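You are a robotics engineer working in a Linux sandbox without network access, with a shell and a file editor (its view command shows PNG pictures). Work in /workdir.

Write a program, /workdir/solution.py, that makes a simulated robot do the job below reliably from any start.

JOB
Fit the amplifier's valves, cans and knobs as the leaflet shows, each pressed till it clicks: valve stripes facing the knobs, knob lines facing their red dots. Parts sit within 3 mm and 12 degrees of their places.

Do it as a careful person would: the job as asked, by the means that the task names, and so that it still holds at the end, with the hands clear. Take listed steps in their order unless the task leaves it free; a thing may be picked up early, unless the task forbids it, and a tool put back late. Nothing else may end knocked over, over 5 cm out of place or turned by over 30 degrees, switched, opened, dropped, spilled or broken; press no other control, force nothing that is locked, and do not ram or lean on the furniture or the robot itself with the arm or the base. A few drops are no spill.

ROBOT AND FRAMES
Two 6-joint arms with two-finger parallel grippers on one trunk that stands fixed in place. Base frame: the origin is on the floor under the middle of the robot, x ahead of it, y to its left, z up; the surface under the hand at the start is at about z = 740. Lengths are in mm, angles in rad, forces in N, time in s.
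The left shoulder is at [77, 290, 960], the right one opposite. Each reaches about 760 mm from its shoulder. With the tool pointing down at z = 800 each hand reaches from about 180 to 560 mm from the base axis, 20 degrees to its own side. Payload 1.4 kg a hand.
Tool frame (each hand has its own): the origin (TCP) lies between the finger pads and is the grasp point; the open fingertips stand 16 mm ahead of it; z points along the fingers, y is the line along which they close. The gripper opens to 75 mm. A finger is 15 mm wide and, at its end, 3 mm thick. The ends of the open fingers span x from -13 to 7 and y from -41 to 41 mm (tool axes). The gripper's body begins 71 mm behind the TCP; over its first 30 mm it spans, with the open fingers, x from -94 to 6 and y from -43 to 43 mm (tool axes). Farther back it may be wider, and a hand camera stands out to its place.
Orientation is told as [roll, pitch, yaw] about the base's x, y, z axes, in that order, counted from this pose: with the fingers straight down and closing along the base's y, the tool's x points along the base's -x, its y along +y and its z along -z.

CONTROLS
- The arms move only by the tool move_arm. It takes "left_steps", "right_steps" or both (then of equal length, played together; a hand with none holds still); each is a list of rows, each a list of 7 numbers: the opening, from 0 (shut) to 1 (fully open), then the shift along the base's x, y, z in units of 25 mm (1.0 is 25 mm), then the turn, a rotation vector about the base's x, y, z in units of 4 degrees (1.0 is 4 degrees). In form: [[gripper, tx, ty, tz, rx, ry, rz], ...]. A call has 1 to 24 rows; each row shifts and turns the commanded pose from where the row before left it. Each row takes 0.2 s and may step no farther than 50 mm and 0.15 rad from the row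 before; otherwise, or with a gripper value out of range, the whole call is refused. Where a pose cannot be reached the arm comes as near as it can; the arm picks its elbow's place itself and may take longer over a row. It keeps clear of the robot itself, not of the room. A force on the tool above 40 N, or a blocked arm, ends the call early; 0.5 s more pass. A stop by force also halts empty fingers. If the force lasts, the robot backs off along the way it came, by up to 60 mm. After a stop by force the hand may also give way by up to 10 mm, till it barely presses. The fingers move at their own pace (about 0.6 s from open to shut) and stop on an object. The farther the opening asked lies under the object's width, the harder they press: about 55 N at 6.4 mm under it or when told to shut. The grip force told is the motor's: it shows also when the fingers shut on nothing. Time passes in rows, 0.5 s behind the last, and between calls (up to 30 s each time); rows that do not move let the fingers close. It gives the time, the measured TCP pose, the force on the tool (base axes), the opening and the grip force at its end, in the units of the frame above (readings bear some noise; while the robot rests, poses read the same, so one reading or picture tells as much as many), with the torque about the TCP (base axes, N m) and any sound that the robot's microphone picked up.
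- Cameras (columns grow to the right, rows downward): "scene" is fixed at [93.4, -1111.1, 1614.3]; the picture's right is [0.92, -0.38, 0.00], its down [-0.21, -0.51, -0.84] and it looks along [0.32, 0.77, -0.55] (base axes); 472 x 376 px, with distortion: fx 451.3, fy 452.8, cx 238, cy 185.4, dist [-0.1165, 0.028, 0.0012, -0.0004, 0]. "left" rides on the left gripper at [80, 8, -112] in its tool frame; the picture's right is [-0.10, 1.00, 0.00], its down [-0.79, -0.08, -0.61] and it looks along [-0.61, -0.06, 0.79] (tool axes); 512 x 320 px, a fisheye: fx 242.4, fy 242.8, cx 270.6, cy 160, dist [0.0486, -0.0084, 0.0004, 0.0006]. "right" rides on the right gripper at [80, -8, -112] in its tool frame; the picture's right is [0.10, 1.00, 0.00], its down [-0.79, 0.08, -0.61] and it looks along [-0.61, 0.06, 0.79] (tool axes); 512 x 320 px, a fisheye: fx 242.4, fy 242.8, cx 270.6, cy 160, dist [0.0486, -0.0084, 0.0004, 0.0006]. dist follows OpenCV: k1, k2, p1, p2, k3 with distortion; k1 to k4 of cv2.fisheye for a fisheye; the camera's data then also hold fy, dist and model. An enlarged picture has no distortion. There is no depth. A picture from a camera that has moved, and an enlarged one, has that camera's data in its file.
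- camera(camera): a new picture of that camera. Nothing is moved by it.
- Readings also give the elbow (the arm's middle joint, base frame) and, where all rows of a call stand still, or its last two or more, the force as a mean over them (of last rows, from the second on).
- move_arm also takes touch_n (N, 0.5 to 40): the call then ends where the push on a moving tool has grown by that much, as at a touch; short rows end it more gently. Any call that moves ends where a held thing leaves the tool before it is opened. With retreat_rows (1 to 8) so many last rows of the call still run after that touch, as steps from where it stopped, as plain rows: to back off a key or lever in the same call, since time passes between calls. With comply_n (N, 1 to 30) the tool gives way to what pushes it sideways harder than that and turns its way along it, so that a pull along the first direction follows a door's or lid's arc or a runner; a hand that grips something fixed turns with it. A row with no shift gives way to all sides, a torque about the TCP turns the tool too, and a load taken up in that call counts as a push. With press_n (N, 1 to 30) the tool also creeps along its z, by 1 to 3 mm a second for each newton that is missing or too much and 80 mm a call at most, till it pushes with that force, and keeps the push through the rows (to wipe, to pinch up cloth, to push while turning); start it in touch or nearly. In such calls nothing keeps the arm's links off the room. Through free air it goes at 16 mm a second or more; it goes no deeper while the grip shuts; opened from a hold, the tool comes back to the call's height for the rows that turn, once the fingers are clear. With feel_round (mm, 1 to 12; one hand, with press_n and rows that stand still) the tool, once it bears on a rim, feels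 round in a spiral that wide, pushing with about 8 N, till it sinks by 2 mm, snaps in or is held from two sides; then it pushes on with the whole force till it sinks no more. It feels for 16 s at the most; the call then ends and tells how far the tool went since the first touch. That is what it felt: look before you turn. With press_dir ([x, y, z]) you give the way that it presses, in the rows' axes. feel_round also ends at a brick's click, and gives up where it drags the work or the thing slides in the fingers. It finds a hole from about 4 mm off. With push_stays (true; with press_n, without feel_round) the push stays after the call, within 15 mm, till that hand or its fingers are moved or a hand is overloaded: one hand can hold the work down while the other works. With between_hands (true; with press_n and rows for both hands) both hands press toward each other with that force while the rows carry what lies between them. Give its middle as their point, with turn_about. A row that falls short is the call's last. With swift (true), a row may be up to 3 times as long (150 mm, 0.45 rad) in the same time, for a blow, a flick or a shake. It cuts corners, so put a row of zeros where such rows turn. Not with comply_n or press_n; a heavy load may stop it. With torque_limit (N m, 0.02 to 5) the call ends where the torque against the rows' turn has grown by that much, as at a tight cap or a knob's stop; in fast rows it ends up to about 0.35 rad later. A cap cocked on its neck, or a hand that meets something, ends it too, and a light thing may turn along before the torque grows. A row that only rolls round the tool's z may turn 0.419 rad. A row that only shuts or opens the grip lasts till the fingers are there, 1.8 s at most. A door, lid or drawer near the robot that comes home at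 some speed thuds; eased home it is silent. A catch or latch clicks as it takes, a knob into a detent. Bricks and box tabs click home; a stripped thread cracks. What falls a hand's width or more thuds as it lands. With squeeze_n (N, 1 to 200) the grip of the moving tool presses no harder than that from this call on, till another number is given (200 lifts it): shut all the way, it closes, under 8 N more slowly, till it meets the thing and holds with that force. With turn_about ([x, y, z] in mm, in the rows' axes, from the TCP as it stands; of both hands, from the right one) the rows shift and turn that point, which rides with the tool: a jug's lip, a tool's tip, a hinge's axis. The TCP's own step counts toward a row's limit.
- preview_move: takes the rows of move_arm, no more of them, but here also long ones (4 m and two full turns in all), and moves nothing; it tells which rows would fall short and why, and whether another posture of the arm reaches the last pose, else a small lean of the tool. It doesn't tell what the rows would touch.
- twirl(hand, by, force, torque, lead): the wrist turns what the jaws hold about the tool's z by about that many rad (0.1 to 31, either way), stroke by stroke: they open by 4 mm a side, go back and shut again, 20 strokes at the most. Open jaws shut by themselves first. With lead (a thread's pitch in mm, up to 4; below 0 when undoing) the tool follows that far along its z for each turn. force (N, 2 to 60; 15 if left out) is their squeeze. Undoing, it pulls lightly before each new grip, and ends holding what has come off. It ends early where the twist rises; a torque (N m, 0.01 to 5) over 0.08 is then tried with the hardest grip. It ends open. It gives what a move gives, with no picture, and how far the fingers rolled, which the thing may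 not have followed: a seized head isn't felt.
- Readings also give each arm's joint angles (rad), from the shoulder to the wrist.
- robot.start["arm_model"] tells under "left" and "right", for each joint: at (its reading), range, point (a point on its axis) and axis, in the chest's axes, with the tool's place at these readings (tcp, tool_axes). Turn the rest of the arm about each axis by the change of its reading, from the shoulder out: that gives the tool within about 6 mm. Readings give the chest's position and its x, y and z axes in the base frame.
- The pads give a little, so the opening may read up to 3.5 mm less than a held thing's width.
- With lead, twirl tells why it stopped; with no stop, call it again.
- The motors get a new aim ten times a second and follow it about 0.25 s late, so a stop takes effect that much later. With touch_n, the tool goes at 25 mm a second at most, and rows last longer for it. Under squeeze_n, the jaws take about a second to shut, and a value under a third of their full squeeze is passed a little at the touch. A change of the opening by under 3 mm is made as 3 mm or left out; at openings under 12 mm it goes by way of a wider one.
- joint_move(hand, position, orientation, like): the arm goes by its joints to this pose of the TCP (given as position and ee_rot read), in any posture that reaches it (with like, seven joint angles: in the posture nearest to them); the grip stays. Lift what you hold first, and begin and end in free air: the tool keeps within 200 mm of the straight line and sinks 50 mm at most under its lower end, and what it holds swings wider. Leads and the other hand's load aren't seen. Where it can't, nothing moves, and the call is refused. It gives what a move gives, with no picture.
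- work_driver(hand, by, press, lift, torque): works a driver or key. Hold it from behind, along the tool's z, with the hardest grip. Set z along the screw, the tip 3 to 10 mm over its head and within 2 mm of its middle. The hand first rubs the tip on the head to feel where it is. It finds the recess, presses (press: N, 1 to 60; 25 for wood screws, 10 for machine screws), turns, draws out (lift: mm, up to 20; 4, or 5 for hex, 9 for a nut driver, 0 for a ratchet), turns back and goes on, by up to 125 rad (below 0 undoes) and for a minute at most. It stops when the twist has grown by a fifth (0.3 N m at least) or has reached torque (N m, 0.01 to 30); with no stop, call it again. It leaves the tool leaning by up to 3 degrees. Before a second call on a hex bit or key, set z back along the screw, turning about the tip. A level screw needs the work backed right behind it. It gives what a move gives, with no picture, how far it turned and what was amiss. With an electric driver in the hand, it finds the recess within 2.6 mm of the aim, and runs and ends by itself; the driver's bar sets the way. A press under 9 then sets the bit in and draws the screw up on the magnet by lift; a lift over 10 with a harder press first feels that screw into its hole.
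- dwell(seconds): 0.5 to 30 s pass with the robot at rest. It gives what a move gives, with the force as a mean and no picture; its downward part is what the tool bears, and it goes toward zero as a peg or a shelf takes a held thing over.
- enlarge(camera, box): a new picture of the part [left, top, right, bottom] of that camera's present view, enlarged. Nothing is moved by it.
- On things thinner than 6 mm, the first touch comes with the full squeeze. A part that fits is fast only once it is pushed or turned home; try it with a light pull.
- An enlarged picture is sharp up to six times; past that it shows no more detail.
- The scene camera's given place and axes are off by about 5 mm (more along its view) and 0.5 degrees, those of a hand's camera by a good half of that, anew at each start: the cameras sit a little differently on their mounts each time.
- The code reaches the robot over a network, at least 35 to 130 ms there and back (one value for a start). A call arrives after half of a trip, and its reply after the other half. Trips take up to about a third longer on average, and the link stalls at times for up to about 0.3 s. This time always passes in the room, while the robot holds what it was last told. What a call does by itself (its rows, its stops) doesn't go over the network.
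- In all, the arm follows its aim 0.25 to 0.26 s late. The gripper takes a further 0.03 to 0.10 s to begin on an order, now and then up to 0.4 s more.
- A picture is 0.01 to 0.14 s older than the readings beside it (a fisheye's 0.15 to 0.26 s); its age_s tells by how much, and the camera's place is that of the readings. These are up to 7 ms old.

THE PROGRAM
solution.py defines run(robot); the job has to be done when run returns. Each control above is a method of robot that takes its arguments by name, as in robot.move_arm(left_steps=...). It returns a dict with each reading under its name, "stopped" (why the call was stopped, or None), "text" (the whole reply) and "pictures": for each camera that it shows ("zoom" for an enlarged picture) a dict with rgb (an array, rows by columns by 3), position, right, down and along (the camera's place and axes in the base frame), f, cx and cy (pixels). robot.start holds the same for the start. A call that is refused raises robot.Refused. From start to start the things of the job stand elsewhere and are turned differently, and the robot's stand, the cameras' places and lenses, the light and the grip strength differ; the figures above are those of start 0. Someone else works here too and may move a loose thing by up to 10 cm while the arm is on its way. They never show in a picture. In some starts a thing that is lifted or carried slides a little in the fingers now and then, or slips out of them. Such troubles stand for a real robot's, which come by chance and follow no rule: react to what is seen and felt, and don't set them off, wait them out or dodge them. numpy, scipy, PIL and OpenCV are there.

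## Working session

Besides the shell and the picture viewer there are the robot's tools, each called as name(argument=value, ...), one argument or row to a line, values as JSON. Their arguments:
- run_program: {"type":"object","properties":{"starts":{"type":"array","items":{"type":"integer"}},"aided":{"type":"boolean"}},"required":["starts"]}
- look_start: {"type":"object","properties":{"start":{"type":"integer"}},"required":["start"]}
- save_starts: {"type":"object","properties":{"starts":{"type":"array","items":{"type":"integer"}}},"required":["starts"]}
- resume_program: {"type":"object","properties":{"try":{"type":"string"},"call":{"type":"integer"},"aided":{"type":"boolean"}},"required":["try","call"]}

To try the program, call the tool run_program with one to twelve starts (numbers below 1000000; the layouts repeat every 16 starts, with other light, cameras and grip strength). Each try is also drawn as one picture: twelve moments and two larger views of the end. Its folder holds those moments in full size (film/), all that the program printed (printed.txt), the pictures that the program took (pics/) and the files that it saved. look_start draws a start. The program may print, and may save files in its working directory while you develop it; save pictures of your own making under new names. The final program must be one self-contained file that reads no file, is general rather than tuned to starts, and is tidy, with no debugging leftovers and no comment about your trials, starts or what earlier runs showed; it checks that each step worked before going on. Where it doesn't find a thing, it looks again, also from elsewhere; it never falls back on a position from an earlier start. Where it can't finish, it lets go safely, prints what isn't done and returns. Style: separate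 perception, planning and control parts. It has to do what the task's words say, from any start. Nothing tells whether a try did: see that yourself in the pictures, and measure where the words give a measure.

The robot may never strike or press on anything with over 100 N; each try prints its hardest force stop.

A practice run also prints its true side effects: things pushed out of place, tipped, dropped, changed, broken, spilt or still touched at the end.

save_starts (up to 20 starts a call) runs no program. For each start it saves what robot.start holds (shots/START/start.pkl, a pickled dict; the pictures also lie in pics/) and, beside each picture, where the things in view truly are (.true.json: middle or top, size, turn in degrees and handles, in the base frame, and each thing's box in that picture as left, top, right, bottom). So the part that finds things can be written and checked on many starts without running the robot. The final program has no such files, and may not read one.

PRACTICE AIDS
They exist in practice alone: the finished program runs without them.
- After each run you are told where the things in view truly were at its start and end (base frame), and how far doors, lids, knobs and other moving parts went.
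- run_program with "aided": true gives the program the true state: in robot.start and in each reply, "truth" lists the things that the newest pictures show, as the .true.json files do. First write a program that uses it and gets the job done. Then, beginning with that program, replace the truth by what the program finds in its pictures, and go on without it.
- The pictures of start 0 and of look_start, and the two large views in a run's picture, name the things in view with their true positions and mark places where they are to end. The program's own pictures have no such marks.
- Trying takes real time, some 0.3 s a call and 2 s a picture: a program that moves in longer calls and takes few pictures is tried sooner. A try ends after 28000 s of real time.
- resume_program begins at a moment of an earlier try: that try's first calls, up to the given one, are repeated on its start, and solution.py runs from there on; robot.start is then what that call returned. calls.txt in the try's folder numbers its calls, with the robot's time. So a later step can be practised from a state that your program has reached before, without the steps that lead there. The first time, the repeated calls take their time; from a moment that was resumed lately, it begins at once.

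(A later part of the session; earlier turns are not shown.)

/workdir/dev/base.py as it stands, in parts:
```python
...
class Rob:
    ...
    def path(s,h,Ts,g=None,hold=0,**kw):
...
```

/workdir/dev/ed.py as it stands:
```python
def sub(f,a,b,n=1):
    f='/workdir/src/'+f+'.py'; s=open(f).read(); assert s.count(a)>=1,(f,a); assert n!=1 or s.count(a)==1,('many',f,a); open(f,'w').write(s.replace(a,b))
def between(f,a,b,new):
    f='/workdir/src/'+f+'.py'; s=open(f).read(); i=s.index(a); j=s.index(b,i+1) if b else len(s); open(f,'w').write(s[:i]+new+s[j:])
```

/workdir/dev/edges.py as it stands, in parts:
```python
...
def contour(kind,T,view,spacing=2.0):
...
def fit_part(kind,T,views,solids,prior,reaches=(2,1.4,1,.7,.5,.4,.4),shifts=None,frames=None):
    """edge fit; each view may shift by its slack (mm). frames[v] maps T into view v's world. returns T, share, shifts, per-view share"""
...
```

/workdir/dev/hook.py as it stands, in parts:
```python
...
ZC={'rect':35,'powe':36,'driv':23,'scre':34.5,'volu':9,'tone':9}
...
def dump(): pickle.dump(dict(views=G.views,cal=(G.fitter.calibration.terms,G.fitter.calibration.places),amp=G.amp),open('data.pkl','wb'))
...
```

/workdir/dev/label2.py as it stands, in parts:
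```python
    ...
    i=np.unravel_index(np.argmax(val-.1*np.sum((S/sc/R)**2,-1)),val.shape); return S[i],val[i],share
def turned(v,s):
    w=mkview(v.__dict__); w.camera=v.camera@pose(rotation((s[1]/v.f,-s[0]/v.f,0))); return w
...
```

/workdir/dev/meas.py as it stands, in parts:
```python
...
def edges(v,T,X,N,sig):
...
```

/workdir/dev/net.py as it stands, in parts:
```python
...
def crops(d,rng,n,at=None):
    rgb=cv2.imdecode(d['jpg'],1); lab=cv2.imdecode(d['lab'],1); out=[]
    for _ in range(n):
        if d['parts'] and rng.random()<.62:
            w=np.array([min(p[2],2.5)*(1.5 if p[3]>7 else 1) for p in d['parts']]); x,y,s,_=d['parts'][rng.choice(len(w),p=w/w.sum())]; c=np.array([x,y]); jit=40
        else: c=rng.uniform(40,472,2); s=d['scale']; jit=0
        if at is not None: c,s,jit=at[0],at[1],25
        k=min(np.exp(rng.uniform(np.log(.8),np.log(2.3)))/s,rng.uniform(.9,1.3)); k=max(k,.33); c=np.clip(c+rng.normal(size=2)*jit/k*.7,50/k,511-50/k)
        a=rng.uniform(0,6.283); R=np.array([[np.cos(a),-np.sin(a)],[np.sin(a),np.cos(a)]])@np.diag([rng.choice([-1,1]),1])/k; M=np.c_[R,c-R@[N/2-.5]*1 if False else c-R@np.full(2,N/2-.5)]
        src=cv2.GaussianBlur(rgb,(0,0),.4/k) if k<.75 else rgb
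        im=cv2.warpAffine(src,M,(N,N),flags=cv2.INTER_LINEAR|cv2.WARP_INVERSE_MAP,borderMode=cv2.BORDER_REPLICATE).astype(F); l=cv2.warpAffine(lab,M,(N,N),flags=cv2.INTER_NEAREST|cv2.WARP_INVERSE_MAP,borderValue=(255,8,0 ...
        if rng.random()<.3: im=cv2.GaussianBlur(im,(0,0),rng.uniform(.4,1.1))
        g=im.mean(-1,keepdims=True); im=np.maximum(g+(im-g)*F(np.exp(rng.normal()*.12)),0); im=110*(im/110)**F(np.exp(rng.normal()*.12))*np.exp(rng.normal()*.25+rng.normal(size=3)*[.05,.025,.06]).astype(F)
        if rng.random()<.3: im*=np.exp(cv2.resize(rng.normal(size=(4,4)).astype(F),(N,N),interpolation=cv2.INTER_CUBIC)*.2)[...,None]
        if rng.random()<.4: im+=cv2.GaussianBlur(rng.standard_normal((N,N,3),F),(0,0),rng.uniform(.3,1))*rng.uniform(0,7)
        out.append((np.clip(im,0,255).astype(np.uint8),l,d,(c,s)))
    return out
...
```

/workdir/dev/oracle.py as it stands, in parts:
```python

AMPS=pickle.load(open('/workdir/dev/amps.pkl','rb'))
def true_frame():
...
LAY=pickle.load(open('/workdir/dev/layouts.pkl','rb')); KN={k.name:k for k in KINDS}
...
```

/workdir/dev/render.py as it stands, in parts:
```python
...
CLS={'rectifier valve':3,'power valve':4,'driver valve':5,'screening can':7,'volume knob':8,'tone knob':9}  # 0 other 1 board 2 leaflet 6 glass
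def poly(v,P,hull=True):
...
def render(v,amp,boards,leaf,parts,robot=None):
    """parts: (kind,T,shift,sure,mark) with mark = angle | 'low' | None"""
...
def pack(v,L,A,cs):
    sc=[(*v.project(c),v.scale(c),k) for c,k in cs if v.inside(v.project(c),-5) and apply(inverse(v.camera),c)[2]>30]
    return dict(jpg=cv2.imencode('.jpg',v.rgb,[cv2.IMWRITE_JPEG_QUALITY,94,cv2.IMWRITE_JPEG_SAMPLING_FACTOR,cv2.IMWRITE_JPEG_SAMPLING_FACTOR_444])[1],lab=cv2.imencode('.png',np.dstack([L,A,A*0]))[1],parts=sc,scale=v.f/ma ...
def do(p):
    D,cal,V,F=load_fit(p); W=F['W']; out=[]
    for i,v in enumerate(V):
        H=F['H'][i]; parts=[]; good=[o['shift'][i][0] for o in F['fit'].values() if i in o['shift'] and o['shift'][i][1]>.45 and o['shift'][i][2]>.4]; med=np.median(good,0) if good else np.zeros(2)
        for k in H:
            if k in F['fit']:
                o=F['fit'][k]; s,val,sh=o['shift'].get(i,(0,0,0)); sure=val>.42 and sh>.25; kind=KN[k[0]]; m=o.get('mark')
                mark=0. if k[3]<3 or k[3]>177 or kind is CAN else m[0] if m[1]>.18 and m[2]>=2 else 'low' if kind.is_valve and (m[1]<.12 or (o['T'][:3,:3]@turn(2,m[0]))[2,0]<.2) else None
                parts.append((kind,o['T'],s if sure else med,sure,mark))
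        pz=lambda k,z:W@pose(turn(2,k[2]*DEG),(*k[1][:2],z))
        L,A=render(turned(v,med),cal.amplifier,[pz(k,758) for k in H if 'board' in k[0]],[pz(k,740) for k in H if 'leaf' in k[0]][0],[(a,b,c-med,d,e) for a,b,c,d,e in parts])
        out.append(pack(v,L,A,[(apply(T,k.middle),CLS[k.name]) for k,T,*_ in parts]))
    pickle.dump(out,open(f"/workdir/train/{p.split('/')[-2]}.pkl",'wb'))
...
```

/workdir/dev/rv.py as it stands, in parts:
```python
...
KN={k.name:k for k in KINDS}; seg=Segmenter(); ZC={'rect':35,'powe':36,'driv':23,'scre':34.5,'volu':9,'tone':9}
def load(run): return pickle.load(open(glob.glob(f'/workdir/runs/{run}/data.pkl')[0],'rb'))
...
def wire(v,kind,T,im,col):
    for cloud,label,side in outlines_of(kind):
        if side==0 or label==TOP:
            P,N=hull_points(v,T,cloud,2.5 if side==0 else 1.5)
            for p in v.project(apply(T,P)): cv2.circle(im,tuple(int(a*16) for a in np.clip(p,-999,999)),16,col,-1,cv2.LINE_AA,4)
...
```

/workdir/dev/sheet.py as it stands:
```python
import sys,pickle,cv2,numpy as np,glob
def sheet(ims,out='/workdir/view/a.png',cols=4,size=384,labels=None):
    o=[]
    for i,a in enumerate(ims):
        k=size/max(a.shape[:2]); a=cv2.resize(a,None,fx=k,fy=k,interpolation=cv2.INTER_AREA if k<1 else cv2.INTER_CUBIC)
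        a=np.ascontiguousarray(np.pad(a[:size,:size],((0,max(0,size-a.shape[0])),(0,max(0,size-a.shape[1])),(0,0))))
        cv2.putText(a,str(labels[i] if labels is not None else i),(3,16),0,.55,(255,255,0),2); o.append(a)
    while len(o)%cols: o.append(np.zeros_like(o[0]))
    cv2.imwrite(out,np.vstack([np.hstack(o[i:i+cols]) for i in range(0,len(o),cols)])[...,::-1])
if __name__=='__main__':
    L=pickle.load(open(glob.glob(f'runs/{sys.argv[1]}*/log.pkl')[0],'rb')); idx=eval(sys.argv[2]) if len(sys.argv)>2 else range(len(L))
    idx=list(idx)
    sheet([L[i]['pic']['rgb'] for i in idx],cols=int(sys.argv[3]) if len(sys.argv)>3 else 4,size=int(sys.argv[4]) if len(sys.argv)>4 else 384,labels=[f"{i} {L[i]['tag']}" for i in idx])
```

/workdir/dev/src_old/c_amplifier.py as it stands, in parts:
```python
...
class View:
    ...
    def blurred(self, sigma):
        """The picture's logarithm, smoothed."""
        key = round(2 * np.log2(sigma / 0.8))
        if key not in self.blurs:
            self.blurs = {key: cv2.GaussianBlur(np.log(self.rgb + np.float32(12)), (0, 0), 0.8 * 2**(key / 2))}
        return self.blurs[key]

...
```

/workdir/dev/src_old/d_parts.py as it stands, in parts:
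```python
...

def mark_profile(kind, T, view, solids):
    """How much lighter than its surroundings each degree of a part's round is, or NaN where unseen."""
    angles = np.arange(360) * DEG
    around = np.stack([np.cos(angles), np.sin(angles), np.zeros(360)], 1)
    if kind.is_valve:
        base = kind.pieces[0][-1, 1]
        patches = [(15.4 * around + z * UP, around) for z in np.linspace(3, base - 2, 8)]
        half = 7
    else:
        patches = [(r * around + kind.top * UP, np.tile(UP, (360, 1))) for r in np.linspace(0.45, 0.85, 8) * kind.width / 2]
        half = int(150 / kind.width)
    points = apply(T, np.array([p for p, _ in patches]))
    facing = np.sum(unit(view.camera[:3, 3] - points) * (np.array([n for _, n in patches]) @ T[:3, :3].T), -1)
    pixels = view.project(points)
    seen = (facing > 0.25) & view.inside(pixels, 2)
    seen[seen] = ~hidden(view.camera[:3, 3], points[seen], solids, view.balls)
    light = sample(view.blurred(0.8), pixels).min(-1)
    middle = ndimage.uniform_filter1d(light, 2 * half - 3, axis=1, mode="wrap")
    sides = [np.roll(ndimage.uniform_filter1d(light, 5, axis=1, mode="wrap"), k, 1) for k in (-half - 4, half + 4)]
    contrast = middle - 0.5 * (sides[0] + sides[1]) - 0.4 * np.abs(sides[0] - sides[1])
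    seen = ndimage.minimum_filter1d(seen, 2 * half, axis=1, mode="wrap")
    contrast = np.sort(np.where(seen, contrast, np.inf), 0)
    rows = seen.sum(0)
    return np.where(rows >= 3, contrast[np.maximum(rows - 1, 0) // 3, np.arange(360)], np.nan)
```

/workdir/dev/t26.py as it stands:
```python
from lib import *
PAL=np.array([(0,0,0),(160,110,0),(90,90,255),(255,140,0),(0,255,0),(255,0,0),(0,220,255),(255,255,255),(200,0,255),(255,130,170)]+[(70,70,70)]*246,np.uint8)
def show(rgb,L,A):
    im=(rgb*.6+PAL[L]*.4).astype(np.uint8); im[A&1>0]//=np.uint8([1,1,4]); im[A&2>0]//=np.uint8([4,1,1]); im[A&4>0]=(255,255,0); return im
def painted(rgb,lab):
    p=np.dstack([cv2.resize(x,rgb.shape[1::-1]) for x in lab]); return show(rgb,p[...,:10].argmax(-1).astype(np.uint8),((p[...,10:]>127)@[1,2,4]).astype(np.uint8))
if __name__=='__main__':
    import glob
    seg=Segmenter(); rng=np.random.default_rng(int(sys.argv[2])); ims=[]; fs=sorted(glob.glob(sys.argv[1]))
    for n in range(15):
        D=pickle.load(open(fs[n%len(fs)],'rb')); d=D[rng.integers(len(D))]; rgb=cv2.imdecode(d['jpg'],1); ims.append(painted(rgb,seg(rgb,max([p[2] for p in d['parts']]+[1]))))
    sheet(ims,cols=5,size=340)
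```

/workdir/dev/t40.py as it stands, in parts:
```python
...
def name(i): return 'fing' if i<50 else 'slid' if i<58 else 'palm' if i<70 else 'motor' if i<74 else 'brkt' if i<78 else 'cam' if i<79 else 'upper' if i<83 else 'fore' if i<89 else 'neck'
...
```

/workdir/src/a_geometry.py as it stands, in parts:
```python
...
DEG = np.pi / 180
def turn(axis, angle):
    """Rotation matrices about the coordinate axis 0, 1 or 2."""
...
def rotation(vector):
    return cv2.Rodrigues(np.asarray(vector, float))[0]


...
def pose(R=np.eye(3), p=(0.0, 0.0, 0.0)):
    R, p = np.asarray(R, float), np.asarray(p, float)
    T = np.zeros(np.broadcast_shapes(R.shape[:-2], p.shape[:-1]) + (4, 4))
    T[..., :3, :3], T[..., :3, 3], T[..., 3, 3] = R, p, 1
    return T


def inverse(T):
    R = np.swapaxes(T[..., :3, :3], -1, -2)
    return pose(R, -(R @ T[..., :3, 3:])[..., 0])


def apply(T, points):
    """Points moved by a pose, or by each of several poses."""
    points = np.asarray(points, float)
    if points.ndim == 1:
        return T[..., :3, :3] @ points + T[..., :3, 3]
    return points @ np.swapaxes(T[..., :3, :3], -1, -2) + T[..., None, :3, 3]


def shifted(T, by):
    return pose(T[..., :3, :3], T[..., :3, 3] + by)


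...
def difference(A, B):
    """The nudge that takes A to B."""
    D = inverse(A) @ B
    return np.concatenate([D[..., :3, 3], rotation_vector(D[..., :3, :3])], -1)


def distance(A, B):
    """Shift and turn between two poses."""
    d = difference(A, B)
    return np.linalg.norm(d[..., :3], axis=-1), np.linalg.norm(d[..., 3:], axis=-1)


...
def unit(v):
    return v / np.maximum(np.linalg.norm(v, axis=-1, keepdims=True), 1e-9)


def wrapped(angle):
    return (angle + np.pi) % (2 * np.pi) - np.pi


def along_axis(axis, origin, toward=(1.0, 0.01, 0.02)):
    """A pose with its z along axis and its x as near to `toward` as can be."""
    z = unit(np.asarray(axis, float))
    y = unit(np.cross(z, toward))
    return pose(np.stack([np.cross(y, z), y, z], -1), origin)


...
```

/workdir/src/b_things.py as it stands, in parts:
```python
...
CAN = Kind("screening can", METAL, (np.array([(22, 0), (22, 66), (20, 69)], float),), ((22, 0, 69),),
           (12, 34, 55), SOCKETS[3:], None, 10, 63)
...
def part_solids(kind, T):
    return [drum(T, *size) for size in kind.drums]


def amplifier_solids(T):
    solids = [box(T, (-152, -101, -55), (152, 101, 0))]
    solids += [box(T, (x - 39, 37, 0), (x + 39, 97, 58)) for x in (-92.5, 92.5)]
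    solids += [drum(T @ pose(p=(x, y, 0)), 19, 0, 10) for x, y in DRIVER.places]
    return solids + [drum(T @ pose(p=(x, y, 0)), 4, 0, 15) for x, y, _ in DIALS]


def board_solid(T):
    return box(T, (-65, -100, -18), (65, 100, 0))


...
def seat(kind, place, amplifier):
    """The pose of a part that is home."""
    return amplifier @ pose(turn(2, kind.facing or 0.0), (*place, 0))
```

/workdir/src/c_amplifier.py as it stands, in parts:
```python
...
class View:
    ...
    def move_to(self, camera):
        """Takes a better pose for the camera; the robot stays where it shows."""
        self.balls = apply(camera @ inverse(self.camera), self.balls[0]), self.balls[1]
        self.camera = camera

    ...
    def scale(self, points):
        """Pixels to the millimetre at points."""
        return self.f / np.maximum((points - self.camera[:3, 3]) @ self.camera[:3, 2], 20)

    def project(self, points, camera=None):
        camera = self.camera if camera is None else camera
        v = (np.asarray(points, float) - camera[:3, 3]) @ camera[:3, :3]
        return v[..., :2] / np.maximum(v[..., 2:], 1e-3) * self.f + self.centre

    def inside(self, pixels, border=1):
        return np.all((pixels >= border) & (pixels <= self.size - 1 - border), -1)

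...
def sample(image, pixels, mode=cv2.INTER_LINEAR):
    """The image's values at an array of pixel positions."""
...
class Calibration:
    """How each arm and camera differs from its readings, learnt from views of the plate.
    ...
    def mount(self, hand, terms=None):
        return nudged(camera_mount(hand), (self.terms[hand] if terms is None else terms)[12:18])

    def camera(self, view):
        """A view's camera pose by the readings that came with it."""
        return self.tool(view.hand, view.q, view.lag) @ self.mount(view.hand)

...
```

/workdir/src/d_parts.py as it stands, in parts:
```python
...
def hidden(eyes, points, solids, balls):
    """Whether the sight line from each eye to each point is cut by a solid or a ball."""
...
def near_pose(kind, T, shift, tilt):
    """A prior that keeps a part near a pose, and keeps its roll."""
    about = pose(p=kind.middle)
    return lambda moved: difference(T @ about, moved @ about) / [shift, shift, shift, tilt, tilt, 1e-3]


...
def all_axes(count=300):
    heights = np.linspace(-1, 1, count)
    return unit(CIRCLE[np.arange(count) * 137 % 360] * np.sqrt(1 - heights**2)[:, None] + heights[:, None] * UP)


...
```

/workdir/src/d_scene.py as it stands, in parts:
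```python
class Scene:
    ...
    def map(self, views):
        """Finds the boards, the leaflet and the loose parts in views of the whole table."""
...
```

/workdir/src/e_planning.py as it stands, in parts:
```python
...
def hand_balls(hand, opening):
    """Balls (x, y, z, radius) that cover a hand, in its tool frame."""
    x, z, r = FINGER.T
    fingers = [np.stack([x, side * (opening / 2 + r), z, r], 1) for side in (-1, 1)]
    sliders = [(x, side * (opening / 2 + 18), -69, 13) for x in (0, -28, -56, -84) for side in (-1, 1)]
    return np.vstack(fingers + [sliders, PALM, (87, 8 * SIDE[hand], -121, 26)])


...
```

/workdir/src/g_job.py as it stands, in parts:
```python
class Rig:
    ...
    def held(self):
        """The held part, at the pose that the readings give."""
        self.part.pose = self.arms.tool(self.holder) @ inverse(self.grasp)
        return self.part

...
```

```bash
cd /workdir && python - <<'E'
r=open('dev/render.py').read(); body=r[r.index("CLS="):r.index("def do(p):")]
head='''"""python dev/label6.py "runs/024*/data.pkl" -> train/*.pkl"""
from rv import *
import copy
exec(open('/workdir/dev/edges.py').read())
from t26 import show
cv2.setNumThreads(1)
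AMPS=pickle.load(open('/workdir/dev/amps.pkl','rb')); LAY=pickle.load(open('/workdir/dev/layouts.pkl','rb'))
def turned(v,s):
    w=copy.copy(v); w.camera=v.camera@pose(rotation((s[1]/v.f,-s[0]/v.f,0))); return w
def shift_search(v,kind,T,sol,R=6):
    P,N,t=contour(kind,T,v)
    if len(P)<12: return np.zeros(2),0,0
    Wd=apply(T,P); U=v.project(Wd); ok=v.inside(U,4); ok[ok]=~hidden(v.camera[:3,3],Wd[ok],sol,v.balls); share=ok@t/t.sum()
    if ok.sum()<12: return np.zeros(2),0,0
    U,N,t=U[ok],N[ok],t[ok]; sc=v.scale(Wd.mean(0)); st=max(.25*sc,.5); n=int(R*1.45*sc/st)+3; ac=np.arange(-n,n+1)*st
    g=U[:,None,None]+N[:,None,None]*ac[:,None,None]+(N[:,::-1]*[-1,1])[:,None,None]*(np.arange(-2,3)*sc*.4)[:,None]
    pr=sample(e_blur(v,max(.8,.3*sc)),g).mean(2); E=np.linalg.norm(pr[:,2:]-pr[:,:-2],axis=-1)/st*sc*.5
    mx=ndimage.maximum_filter1d(E,7,axis=1); E=(E/(mx+1e-6))**2*mx**2/(mx**2+.15**2)
    r=np.arange(-R,R+.01,.2)*sc; S=np.stack(np.meshgrid(r,r),-1); o=(S@N.T)/st+n-1
    val=sample(E.astype(np.float32),np.stack([o,np.broadcast_to(np.arange(len(N)),o.shape)],-1))@t/t.sum()
    i=np.unravel_index(np.argmax(val-.1*np.sum((S/sc/R)**2,-1)),val.shape); return S[i],val[i],share
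'''
o=open('dev/src_old/d_parts.py').read(); mp=o[o.index("def mark_profile"):]; mp=mp[:mp.index("\n\n\n")].replace("view.blurred(0.8)","e_blur(view,0.8)")
open('dev/labelkit.py','w').write(head+mp+"\n"+body)
E
cat > dev/label6.py <<'E'
from labelkit import *
def zc(kind): return np.array([0,0,ZC[kind.name[:4]]])
def rolled(T,ref): return along_axis(T[:3,2],T[:3,3],ref[:3,0])
def find_mark(kind,items):
    P=np.array([mark_profile(kind,T,v,sol) for T,v,sol in items]+[np.full(360,np.nan)]); n=np.sum(~np.isnan(P),0); m=np.nansum(np.clip(P,-.1,.5),0)/(n+1.); a=np.argmax(ndimage.gaussian_filter1d(m,2,mode='wrap')); return a*DEG,m[a],n[a],P[:-1],n
def prepare(p):
    D=pickle.load(open(p,'rb')); cal=Calibration(); cal.terms,cal.places=D['cal']; amp=cal.amplifier
    A=min(AMPS.values(),key=lambda A:np.linalg.norm(A-D['amp'])); W=amp@inverse(A); L=min(LAY.values(),key=lambda L:np.linalg.norm(L['amp']-D['amp'])); V=[]
    for i,d in enumerate(D['views']):
        if d['amp'] is None or not d['truth']: continue
        v=mk(d,False); v.i=i; v.width=d['width']; old=v.camera; v.move_to(amp@inverse(d['amp'])@old if v.on_plate else cal.camera(v)); v.M=v.camera@inverse(old); v.slack=.3 if v.on_plate else 1.5
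        own=np.linalg.norm(apply(inverse(v.camera),v.balls[0][:70])-apply(inverse(cal.mount(v.hand)),hand_balls(v.hand,v.width)[:70,:3]),axis=1).max()
        v.things=[(KN[t['name']],apply(W,np.array(t['centre'],float)),t['tilt'],t['yaw']*DEG+np.arctan2(W[1,0],W[0,0])) for t in d['truth'] if t['name'] in KN]; v.held=None; v.parts=[]; v.blank=[]
        if d['held']:
            h,n,g,tool,pid,ok=d['held']; kind=KN[n]; tool=v.camera@inverse(cal.mount(h)) if h==v.hand else v.M@tool if not v.on_plate else amp@inverse(d['amp'])@tool; c=apply(tool@inverse(g),zc(kind))
            ts=[t for t in v.things if t[0] is kind and np.linalg.norm(t[1]-c)<30]
            if ts: t=min(ts,key=lambda t:np.linalg.norm(t[1]-c)); v.things=[u for u in v.things if u is not t]; v.held=(h,kind,g,tool,pid,t)
        V.append(v)
    return D,cal,amp,W,L,V
def do(p,keep=.5,out=True):
    D,cal,amp,W,L,V=prepare(p); boards=[W@b for b in L['boards']]; leaf=W@L['leaf']; base=amplifier_solids(amp)+[board_solid(b) for b in boards]; rng=np.random.default_rng(0); inst=[]; log=[]
    for v in V:
        for kind,c,tilt,yaw in v.things:
            o=next((o for o in inst if o['kind'] is kind and np.linalg.norm(o['c']-c)<2 and abs(o['tilt']-tilt)<3 and abs(wrapped(o['yaw']-yaw))<.1),None)
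            if o is None: o=dict(kind=kind,c=c,tilt=tilt,yaw=yaw,views=[]); inst.append(o)
            o['views'].append(v)
    for o in inst:
        kind,c=o['kind'],o['c']; homes=[seat(kind,pl,amp) for pl in kind.places]; T=[T for T in homes if np.linalg.norm(apply(T,zc(kind))-c)<2.5]; o['home']=bool(T); o['mark']=0. if T or kind is CAN or o['tilt']>177 else None
        if not T and o['tilt']<3: T=[pose(turn(2,o['yaw']+(kind.facing or 0)),c-zc(kind))]; o['mark']=0.
        T=T or [W@T for n,T in L['parts'] if n==kind.name and np.linalg.norm(apply(W@T,zc(kind))-c)<3.5 and abs(np.arccos(np.clip(T[2,2],-1,1))/DEG-o['tilt'])<5]
        if not T:
            T=[T for v in o['views'] for n,T,_ in v.d['loose'] if n==kind.name and np.linalg.norm(apply(T,zc(kind))-c)<7 and abs(np.arccos(np.clip(T[2,2],-1,1))/DEG-o['tilt'])<8]; T=[shifted(T[-1],c-apply(T[-1],zc(kind)))] if T else []
        o['T']=T[0] if T else None
    def sol(v,me=None): return base+[s for o in inst if o is not me and o['T'] is not None and any(u is v for u in o['views']) for s in part_solids(o['kind'],o['T'])[-2:]]
    for o in inst:
        kind=o['kind']
        if o['T'] is None or o['home']: continue
        vs=sorted([v for v in o['views'] if v.inside(v.project(o['c']),40) and v.scale(o['c'])>1.1],key=lambda v:-min(v.scale(o['c']),3))[:8]
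        if len(vs)>=3:
            T0=o['T']; sh=np.array([shift_search(v,kind,T0,sol(v,o),5)[0]/v.scale(o['c']) for v in vs]); up=o['tilt']<3 or o['tilt']>177
            o['T'],s,sh,per=fit_part(kind,T0,vs,{k:sol(v,o) for k,v in enumerate(vs)},lambda T:np.r_[(apply(T,zc(kind))-o['c'])/[3,3,1.5],(T[2,2]-np.cos(o['tilt']*DEG))/.02,T[:2,2]/.005*up,difference(T0,T)[3:5]/.05],(1.2,1,.7,.6,.5),sh)
            if o['mark'] is None:
                a,m,n,_,_=find_mark(kind,[(o['T'],turned(v,s*v.scale(o['c'])),sol(v,o)) for v,s in zip(vs,sh)])
                o['mark']=a if m>.18 and n>=2 else 'low' if kind.is_valve and (m<.1 or (o['T'][:3,:3]@turn(2,a))[2,0]<.2) else None
    periods=[]
    for v in V:
        if v.held:
            if not periods or periods[-1][-1].held[0]!=v.held[0] or periods[-1][-1].held[4]!=v.held[4] or v.i-periods[-1][-1].i>3 or distance(periods[-1][-1].held[2],v.held[2])[0]>60: periods.append([])
            periods[-1].append(v)
    count={}
    for vs in periods:
        h,kind=vs[0].held[:2]; count[kind]=count.get(kind,0)+1
        if count[kind]>8 and rng.random()>keep:
            for v in vs: v.skip=True
            continue
        cand=[inverse(v.held[3])@(v.M@v.d['oracle'] if v.hand==h or not v.on_plate else amp@inverse(v.d['amp'])@v.d['oracle']) if 'oracle' in v.d else inverse(v.held[2]) for v in vs]; vs_=vs[:14]
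        mid=np.median([apply(T,kind.middle) for T in cand],0); ax=unit(np.median([T[:3,2] for T in cand],0)); G=along_axis(ax,mid,cand[-1][:3,0])@pose(p=-kind.middle); G0=G
        for v in vs: v.slack=.4 if v.hand==h else 1 if v.on_plate else 2.5
        sols={k:sol(v) for k,v in enumerate(vs_)}; fr=[v.held[3] for v in vs_]; sh=np.array([shift_search(v,kind,f@G,sols[k],2 if v.hand==h else 6)[0]/v.scale(apply(f@G,kind.middle)) for k,(v,f) in enumerate(zip(vs_,fr))])
        G,s,sh,per=fit_part(kind,G,vs_,sols,near_pose(kind,G0,3,.06),(1.4,1,.7,.6,.5,.4),sh,fr); items=[]
        for v,C in zip(vs,cand):
            so=sol(v); res=[(shift_search(v,kind,v.held[3]@X,so,2 if v.hand==h else 6),v.held[3]@X,b) for X,b in ((G,.03),(rolled(C,G),0))]; (s_,val,share),T,_=max(res,key=lambda r:r[0][1]+r[2])
            near=np.linalg.norm(apply(T,zc(kind))-v.held[5][1])<7; v.hp=[kind,T,s_,val>.42 and share>.2 and near,None]; v.val=val
            if not near: v.skip=True
            if val>.33 and kind is not CAN: items.append((T,turned(v,s_),so))
        tr=[wrapped(v.held[5][3]+kind.facing-np.arctan2(v.hp[1][1,0],v.hp[1][0,0])) for v in vs if v.held[5][2]<10 and kind.facing]; a,m,n,P,_=find_mark(kind,items)
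        mark=0. if kind is CAN else a if m>.17 and n>=2 or m>.22 else None
        if tr:
            t=np.angle(np.mean(np.exp(1j*np.array(tr)))); mark=a if m>.12 and abs(wrapped(a-t))<.1 else t
        for v in vs:
            v.hp[4]=mark
            if mark is not None and kind is not CAN and v.val>.33:
                pr=mark_profile(kind,v.hp[1],turned(v,v.hp[2]),sol(v)); k=(int(round(mark/DEG))+np.arange(-9,10))%360; w=np.nan_to_num(pr[k],nan=-1); j=np.argmax(w)
                if w[j]>.25 and 0<j<18 and w[j-1]>-1 and w[j+1]>-1: v.hp[4]=k[j]*DEG
        log.append(f"{kind.name[:2]}{h[0]}{len(vs)} s{s:.2f} m{m:.2f}/{n}"+(f" t{wrapped(a-t)/DEG:.0f}" if tr else ''))
    outs=[]
    for v in V:
        if getattr(v,'skip',False): continue
        parts=[]; blank=[]
        for o in inst:
            if not any(u is v for u in o['views']): continue
            if o['T'] is None: blank.append(o); continue
            c=apply(o['T'],o['kind'].middle); s,val,share=shift_search(v,o['kind'],o['T'],sol(v,o)+(part_solids(v.hp[0],v.hp[1]) if v.held else []),1.2 if o['home'] and v.on_plate else 5) if v.inside(v.project(c),-40*v.scale(c)) and .55<v.scale(c)<12 else (np.zeros(2),0,0)
            sure=val>.42 and share>.25; parts.append([o['kind'],o['T'],s*sure,sure or (o['home'] and v.on_plate),o['mark']])
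        good=[p[2] for p in parts if p[3]]; med=np.median(good,0) if good and not v.on_plate else np.zeros(2)
        for q in parts: q[2]=q[2]-med if q[3] else 0*med
        w=turned(v,med); n=70
        B=v.balls[0].copy(); B[:n]=apply(w.camera@inverse(v.camera),B[:n]); B[n:]=apply(w.camera@inverse(turned(v,v.hp[2]).camera if v.held and v.held[0]!=v.hand else v.camera),B[n:]); w.balls=(B,v.balls[1])
        if v.held: parts.append([v.hp[0],v.hp[1],v.hp[2]-med,v.hp[3],v.hp[4]])
        Lb,A=render(w,amp,boards,leaf,parts)
        for o in blank: m=poly(w,o['c']+all_axes(60)*(o['kind'].top*.6+12)); Lb[m]=255; A[m]=8
        outs.append(pack(v,Lb,A,[(apply(q[1],q[0].middle),CLS[q[0].name]) for q in parts+parts[-1:]*2*bool(v.held)])); outs[-1]['src']=(p.split('/')[-2],v.i,bool(v.held)); v.blurs={}; v.rgb=None
    print(p,len(outs),'inst',len(inst),'blank',sum(o['T'] is None for o in inst),' | '.join(log)*('-v' in sys.argv),flush=True)
    pickle.dump(outs,open(f"/workdir/train/{p.split('/')[-2]}.pkl",'wb'))
if __name__=='__main__':
    from multiprocessing import Pool
    Pool(2,maxtasksperchild=1).map(do,sorted(glob.glob(sys.argv[1])),1)
E
python - <<'E'
import sys; sys.path.insert(0,'/workdir/dev')
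from ed import *
# lazy pictures, to keep the memory low
sub('/workdir/dev/labelkit.py',"def turned(v,s):","""import collections
_C=collections.OrderedDict()
def cached(key,make):
    if key not in _C:
        _C[key]=make()
        if len(_C)>90: _C.popitem(False)
    _C.move_to_end(key); return _C[key]
class LView(View):
    rgb=property(lambda s:cached((id(s.d),-9),lambda:np.ascontiguousarray(cv2.imdecode(s.d['jpg'],1)[...,::-1])),lambda s,x:None)
def mk(d,labels=False):
    v=LView.__new__(LView); v.d=d; v.f=d['f']; v.centre=d['centre']; v.camera=d['camera']; v.size=np.array([512,512]); v.slack=.8; v.balls=d['balls']; v.hand=d['hand']; v.on_plate=d['on_plate']; v.q,v.lag=d['q'],d['lag']; return v
def e_blur(v,sigma):
    key=round(2*np.log2(sigma/.8)); return cached((id(v.d),key),lambda:cv2.GaussianBlur(np.log(v.rgb+np.float32(12)),(0,0),.8*2**(key/2)))
def turned(v,s):""")
E
time python dev/label6.py "runs/024_start[01]*/data.pkl" -v 2>&1 | tail -20 | cut -c1-1500
```

```text
runs/024_start0/data.pkl 193 inst 14 blank 1 rel7 s0.50 m0.38/6 t0 | rer7 s0.55 m0.07/1 | rel7 s0.46 m0.43/6 | rer13 s0.51 m0.06/2 | rel13 s0.47 m0.43/7 | rer13 s0.54 m0.00/0 | rel13 s0.47 m0.42/8 | rer13 s0.51 m0.00/0 | rer13 s0.50 m0.00/0 | rel13 s0.50 m0.44/11 | rer13 s0.51 m0.24/3
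runs/024_start11/data.pkl 297 inst 20 blank 0 rel9 s0.50 m0.37/4 t0 | pol9 s0.59 m0.31/9 t1 | por11 s0.59 m0.44/7 t1 | drl7 s0.58 m0.35/7 t1 | drr7 s0.61 m0.28/2 | drl9 s0.55 m0.31/3 t-1 | drr13 s0.52 m0.40/4 | drl13 s0.55 m0.41/6 | drr7 s0.55 m0.23/3 | drl9 s0.55 m0.33/2 t0 | scl9 s0.69 m0.00/0 | scr7 s0.64 m0.00/0 | scl9 s0.66 m0.00/0 | vor7 s0.70 m0.22/3 t-2 | vol7 s0.64 m0.27/3 | vor14 s0.72 m0.40/9 t-2 | vol7 s0.69 m0.25/4 | vor52 s0.73 m0.35/45 t-0 | tor9 s0.74 m0.03/5 t14 | tol9 s0.68 m0.14/6 t-11Traceback (most recent call last):
  File "<stdin>", line 4, in <module>
  File "/workdir/dev/ed.py", line 2, in sub
    f='/workdir/src/'+f+'.py'; s=open(f).read(); assert s.count(a)>=1,(f,a); assert n!=1 or s.count(a)==1,('many',f,a); open(f,'w').write(s.replace(a,b))
                                 ~~~~^^^
FileNotFoundError: [Errno 2] No such file or directory: '/workdir/src//workdir/dev/labelkit.py.py'

real	1m11.670s
user	1m51.619s
sys	0m2.860s
```

```bash
cd /workdir && cat > dev/ed.py <<'E'
def _p(f): return f if '/' in f else '/workdir/src/'+f+'.py'
def sub(f,a,b,n=1):
    f=_p(f); s=open(f).read(); assert s.count(a)>=1,(f,a); assert n!=1 or s.count(a)==1,('many',f,a); open(f,'w').write(s.replace(a,b))
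def between(f,a,b,new):
    f=_p(f); s=open(f).read(); i=s.index(a); j=s.index(b,i+1) if b else len(s); open(f,'w').write(s[:i]+new+s[j:])
E
python - <<'E'
import sys; sys.path.insert(0,'/workdir/dev')
from ed import *
sub('/workdir/dev/labelkit.py',"def turned(v,s):","""import collections
_C=collections.OrderedDict()
def cached(key,make):
    if key not in _C:
        _C[key]=make()
        if len(_C)>90: _C.popitem(False)
    _C.move_to_end(key); return _C[key]
class LView(View):
    rgb=property(lambda s:cached((id(s.d),-9),lambda:np.ascontiguousarray(cv2.imdecode(s.d['jpg'],1)[...,::-1])),lambda s,x:None)
def mk(d,labels=False):
    v=LView.__new__(LView); v.d=d; v.f=d['f']; v.centre=d['centre']; v.camera=d['camera']; v.size=np.array([512,512]); v.slack=.8; v.balls=d['balls']; v.hand=d['hand']; v.on_plate=d['on_plate']; v.q,v.lag=d['q'],d['lag']; return v
def e_blur(v,sigma):
    key=round(2*np.log2(sigma/.8)); return cached((id(v.d),key),lambda:cv2.GaussianBlur(np.log(v.rgb+np.float32(12)),(0,0),.8*2**(key/2)))
def turned(v,s):""")
E
cat > dev/t43.py <<'E'
from lib import *
from t26 import show
import glob
D=[d for f in sorted(glob.glob('/workdir/train/'+sys.argv[1])) for d in pickle.load(open(f,'rb'))]; rng=np.random.default_rng(int(sys.argv[2])); ims=[]; ls=[]
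if len(sys.argv)>3: D=[d for d in D if d['src'][2]==bool(int(sys.argv[3]))]
for i in sorted(rng.choice(len(D),20,False)):
    d=D[i]; rgb=cv2.imdecode(d['jpg'],1); lab=cv2.imdecode(d['lab'],1); ims.append(show((255*(rgb/255.)**.6).astype(np.uint8),lab[...,0],lab[...,1])); ls.append(f"{d['src'][0][9:]} {d['src'][1]}")
sheet(ims,cols=5,size=400,labels=ls)
E
python dev/t43.py "024*" 0 1
```

```text
(no output)
```

View /workdir/view/a.png

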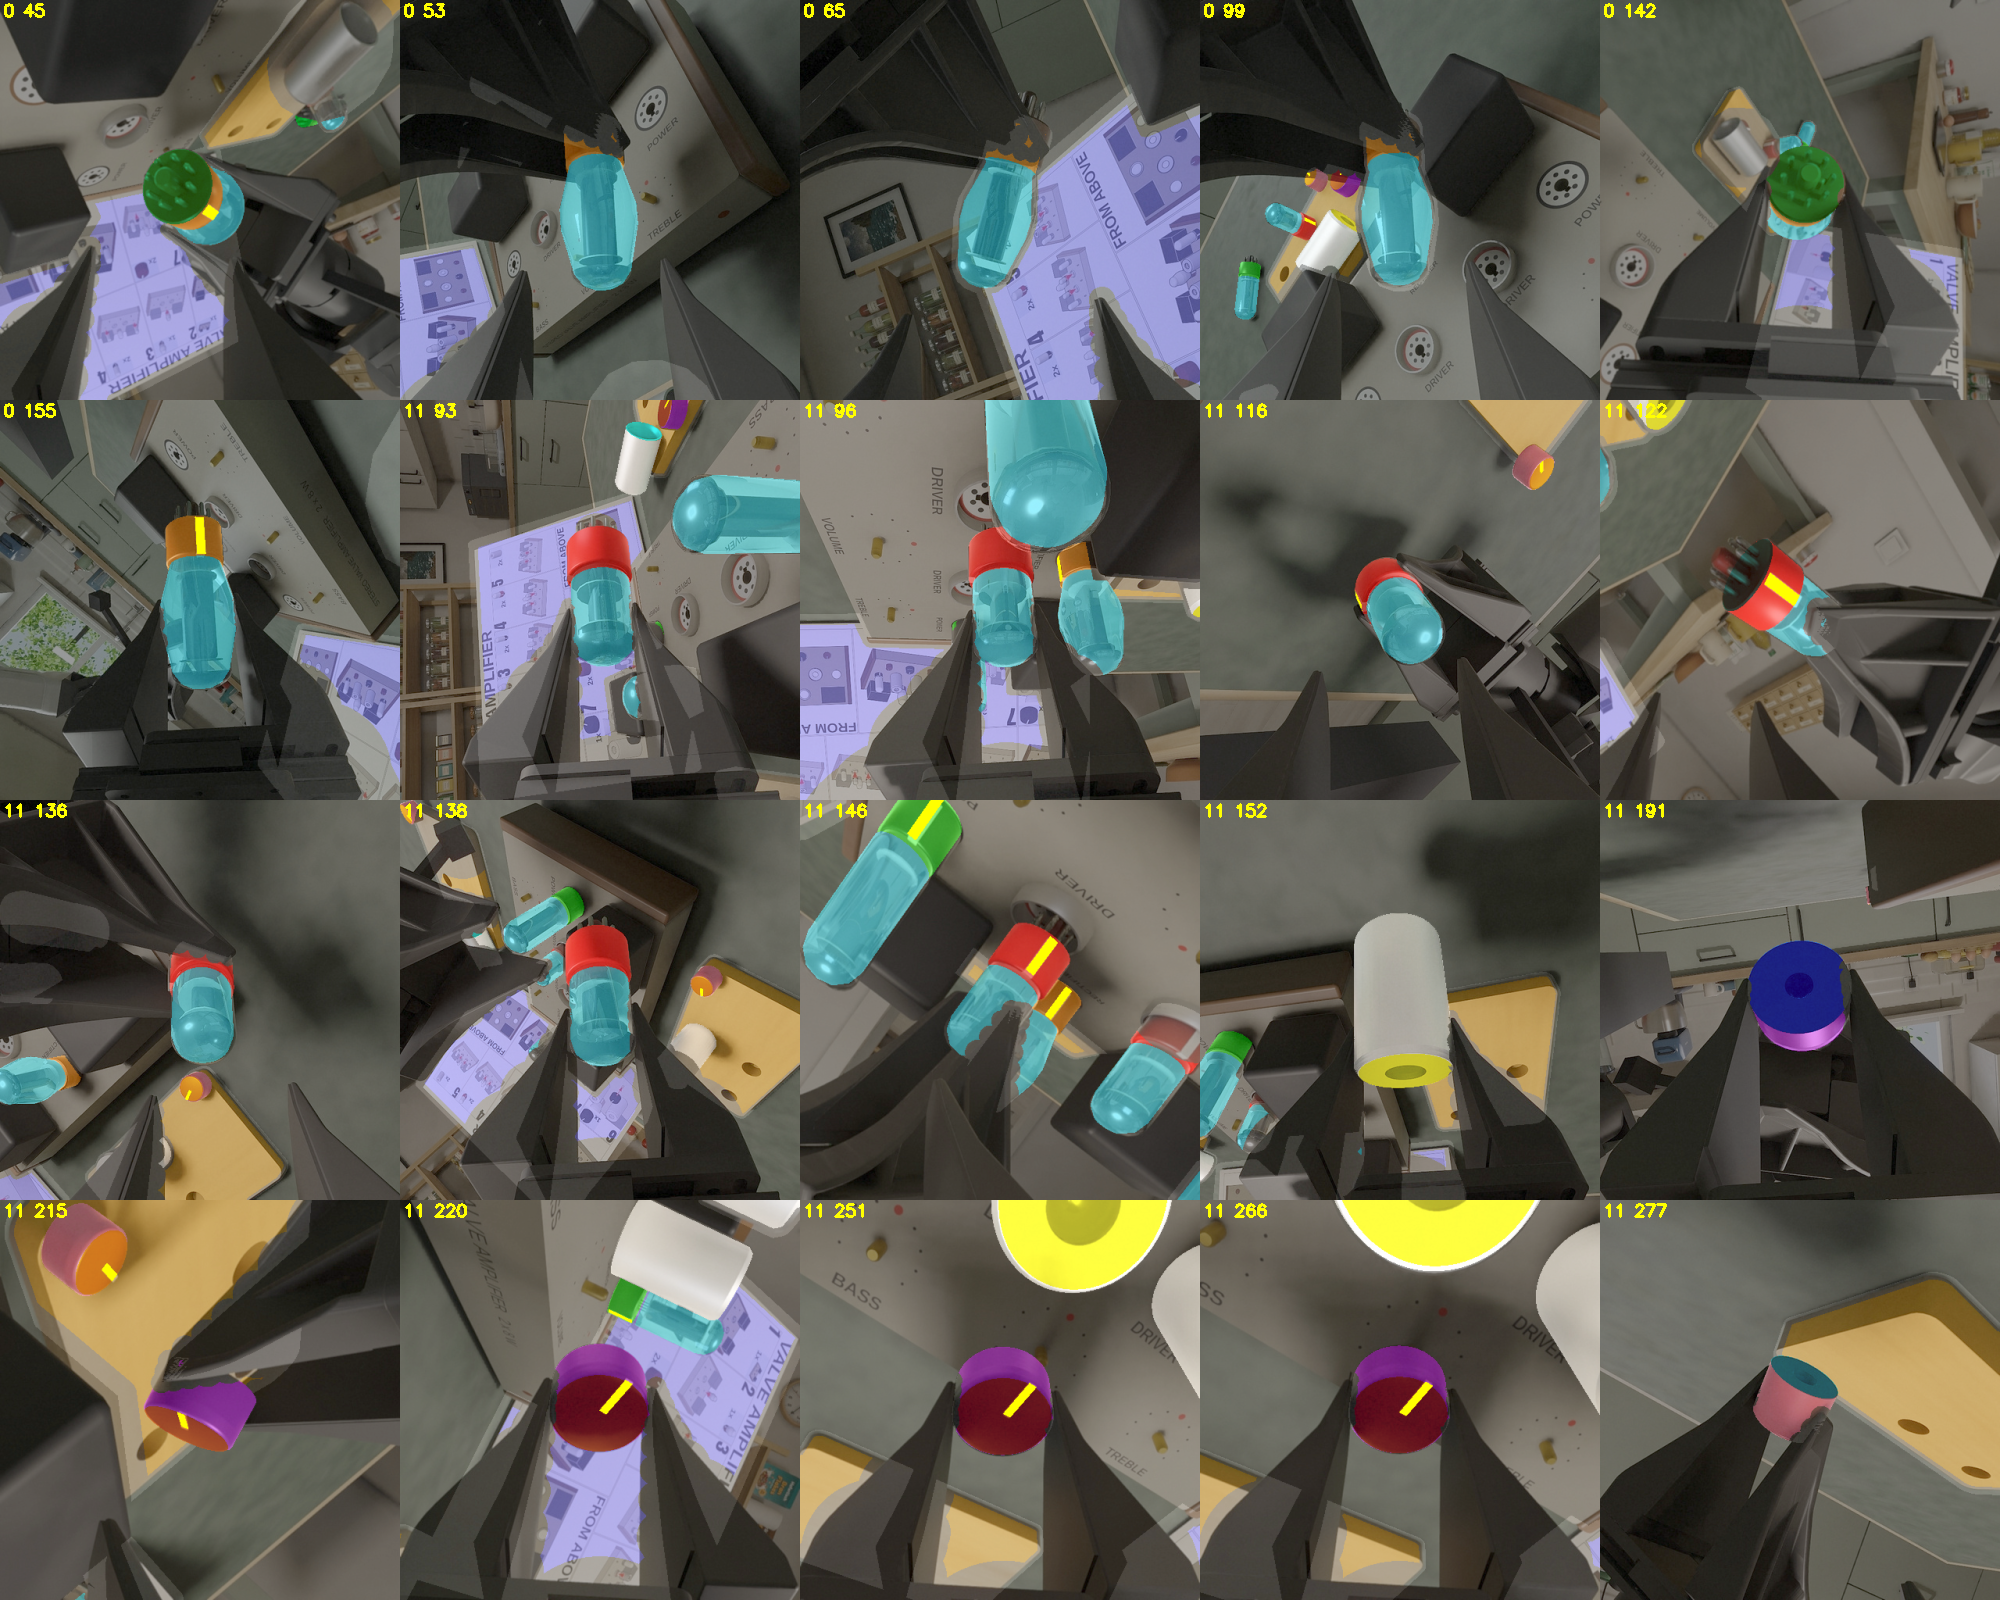

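```bash
cd /workdir && python - <<'E'
import sys; sys.path.insert(0,'/workdir/dev')
from ed import *
sub('/workdir/dev/labelkit.py',"half = int(150 / kind.width)","half = int(250 / kind.width)")
sub('/workdir/dev/labelkit.py',"for k in (-half - 4, half + 4)]","for k in (-half - 4 - 5 * (not kind.is_valve), half + 4 + 5 * (not kind.is_valve))]")
sub('/workdir/dev/label6.py',"        parts=[]; blank=[]\n","        if sum(u.hand==v.hand and bool(u.held)==bool(v.held) and len(u.d['fitted'])==len(v.d['fitted']) and np.all(distance(u.camera,v.camera)<np.array([25,.1])) for u in kept)>=2: continue\n        parts=[]; blank=[]; kept.append(v)\n")
sub('/workdir/dev/label6.py',"    outs=[]\n","    outs=[]; kept=[]\n")
sub('/workdir/dev/net.py',"k=min(np.exp(rng.uniform(np.log(.8),np.log(2.3)))/s,","k=min((rng.uniform(1.9,2.5) if rng.random()<.5 else np.exp(rng.uniform(np.log(.8),np.log(2.3))))/s,")
import pickle,numpy as np
P=pickle.load(open('/workdir/dev/net3.pkl.raw','rb')); print([round(float(np.linalg.svd(p,compute_uv=False).mean()),1) for p in P if p.ndim==2])
E
grep -h "net.py" /tmp/bash_jobs.*/*/cmd* 2>/dev/null | grep -o "net.py [^&>]*" | tail -3; time python dev/label6.py "runs/024_*/data.pkl" -v 2>&1 | tail -20 | cut -c1-700
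```

```text
[1.3, 1.0, 1.0, 1.0, 0.9, 1.0, 0.9, 1.0, 1.0, 1.2, 1.0, 1.3, 1.9]
runs/024_start0/data.pkl 192 inst 14 blank 1 rel7 s0.50 m0.38/6 t0 | rer7 s0.55 m0.07/1 | rel7 s0.46 m0.43/6 | rer13 s0.51 m0.06/2 | rel13 s0.47 m0.43/7 | rer13 s0.54 m0.00/0 | rel13 s0.47 m0.42/8 | rer13 s0.51 m0.00/0 | rer13 s0.50 m0.00/0 | rel13 s0.50 m0.44/11 | rer13 s0.51 m0.24/3
runs/024_start11/data.pkl 266 inst 20 blank 0 rel9 s0.50 m0.37/4 t0 | pol9 s0.59 m0.31/9 t1 | por11 s0.59 m0.44/7 t1 | drl7 s0.58 m0.35/7 t1 | drr7 s0.61 m0.28/2 | drl9 s0.55 m0.31/3 t-1 | drr13 s0.52 m0.40/4 | drl13 s0.55 m0.41/6 | drr7 s0.55 m0.23/3 | drl9 s0.55 m0.33/2 t0 | scl9 s0.69 m0.00/0 | scr7 s0.64 m0.00/0 | scl9 s0.66 m0.00/0 | vor7 s0.70 m0.38/3 t-3 | vol7 s0.64 m0.38/3 | vor14 s0.72 m0.42/9 t-1 | vol7 s0.69 m0.40/4 | vor52 s0.73 m0.48/45 t-0 | tor9 s0.74 m0.03/5 t20 | tol9 s0.68 m0.14/6 t-11
runs/024_start2/data.pkl 498 inst 20 blank 0 rel13 s0.44 m0.25/1 | rer13 s0.51 m0.40/4 | rel13 s0.47 m0.33/2 | rer13 s0.50 m0.38/3 | rel13 s0.50 m0.40/5 | rer7 s0.52 m0.25/1 | rel7 s0.48 m0.33/2 | rer9 s0.51 m0.25/1 | rer9 s0.52 m0.38/3 | rel13 s0.49 m0.42/5 | rer9 s0.52 m0.25/2 | pol9 s0.49 m0.33/2 t-2 | por13 s0.52 m0.31/3 | pol13 s0.55 m0.33/3 | por13 s0.49 m0.29/3 | pol13 s0.55 m0.33/2 | por13 s0.51 m0.41/9 | pol13 s0.54 m0.13/4 | por13 s0.50 m0.44/10 | pol13 s0.50 m0.08/5 | pol13 s0.50 m0.25/1 | pol13 s0.58 m0.40/5 | por9 s0.49 m0.44/8 | pol13 s0.58 m0.37/5 | por13 s0.53 m0.21/6 | pol13 s0.63 m0.23/4 | pol7 s0.52 m0.27/3 | drl11 s0.53 m0.38/3 t1 | drr9 s0.52 m0.42/5 t-0 | scl7 s0.64 m0.
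runs/024_start5/data.pkl 491 inst 23 blank 0 rel9 s0.45 m0.40/6 t0 | pol9 s0.54 m0.00/0 t-0 | por13 s0.53 m0.37/6 | pol13 s0.49 m0.25/1 | por13 s0.54 m0.31/4 | pol13 s0.50 m0.40/4 | por13 s0.52 m0.40/4 | pol13 s0.52 m0.36/4 | por13 s0.51 m0.36/5 | por13 s0.53 m0.40/6 | pol13 s0.53 m0.39/6 | por13 s0.49 m0.00/0 | drl13 s0.59 m0.44/8 t0 | drr13 s0.54 m0.05/7 | drl13 s0.56 m0.37/7 | drr11 s0.59 m0.25/1 | drl127 s0.51 m0.48/67 t-2 | drr7 s0.57 m0.00/0 | drl15 s0.49 m0.44/8 t-1 | scr9 s0.63 m0.00/0 | scl9 s0.57 m0.00/0 | vor7 s0.66 m0.40/4 t0 | vol7 s0.66 m0.30/4 | vor7 s0.72 m0.42/5 | vol14 s0.68 m0.46/12 t-1 | vor7 s0.71 m0.42/7 | vol73 s0.71 m0.48/65 t2 | tol87 s0.65 m-0.02/65 t64 | tor9 s0.72
real	3m21.043s
user	5m57.610s
sys	0m6.340s
```

```bash
cd /workdir && (nohup python dev/net.py dev/net4.pkl 13000 0.008 dev/net3.pkl > dev/net4.log 2>&1 &) ; cat > dev/t44.py <<'E'
from rv import *
ims=[]
for r,idx in (('024_start5',[628,634,636,637,722,733,734]),('024_start11',[275,281,282,288,294])):
    V=load(r)['views']
    for i in idx:
        d=V[i]; v=mk(d,False); im=(255*(v.rgb/255.)**.6).astype(np.uint8)
        if 'oracle' in d: wire(v,KN[d['held'][1]],d['oracle'],im,(255,255,0)); cv2.circle(im,v.project(apply(d['oracle'],(14,0,18))).astype(int),3,(0,255,0),-1)
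        ims.append(im[106:406,106:406])
sheet(ims,cols=6,size=300)
E
python dev/t44.py
```

```text
(no output)
```

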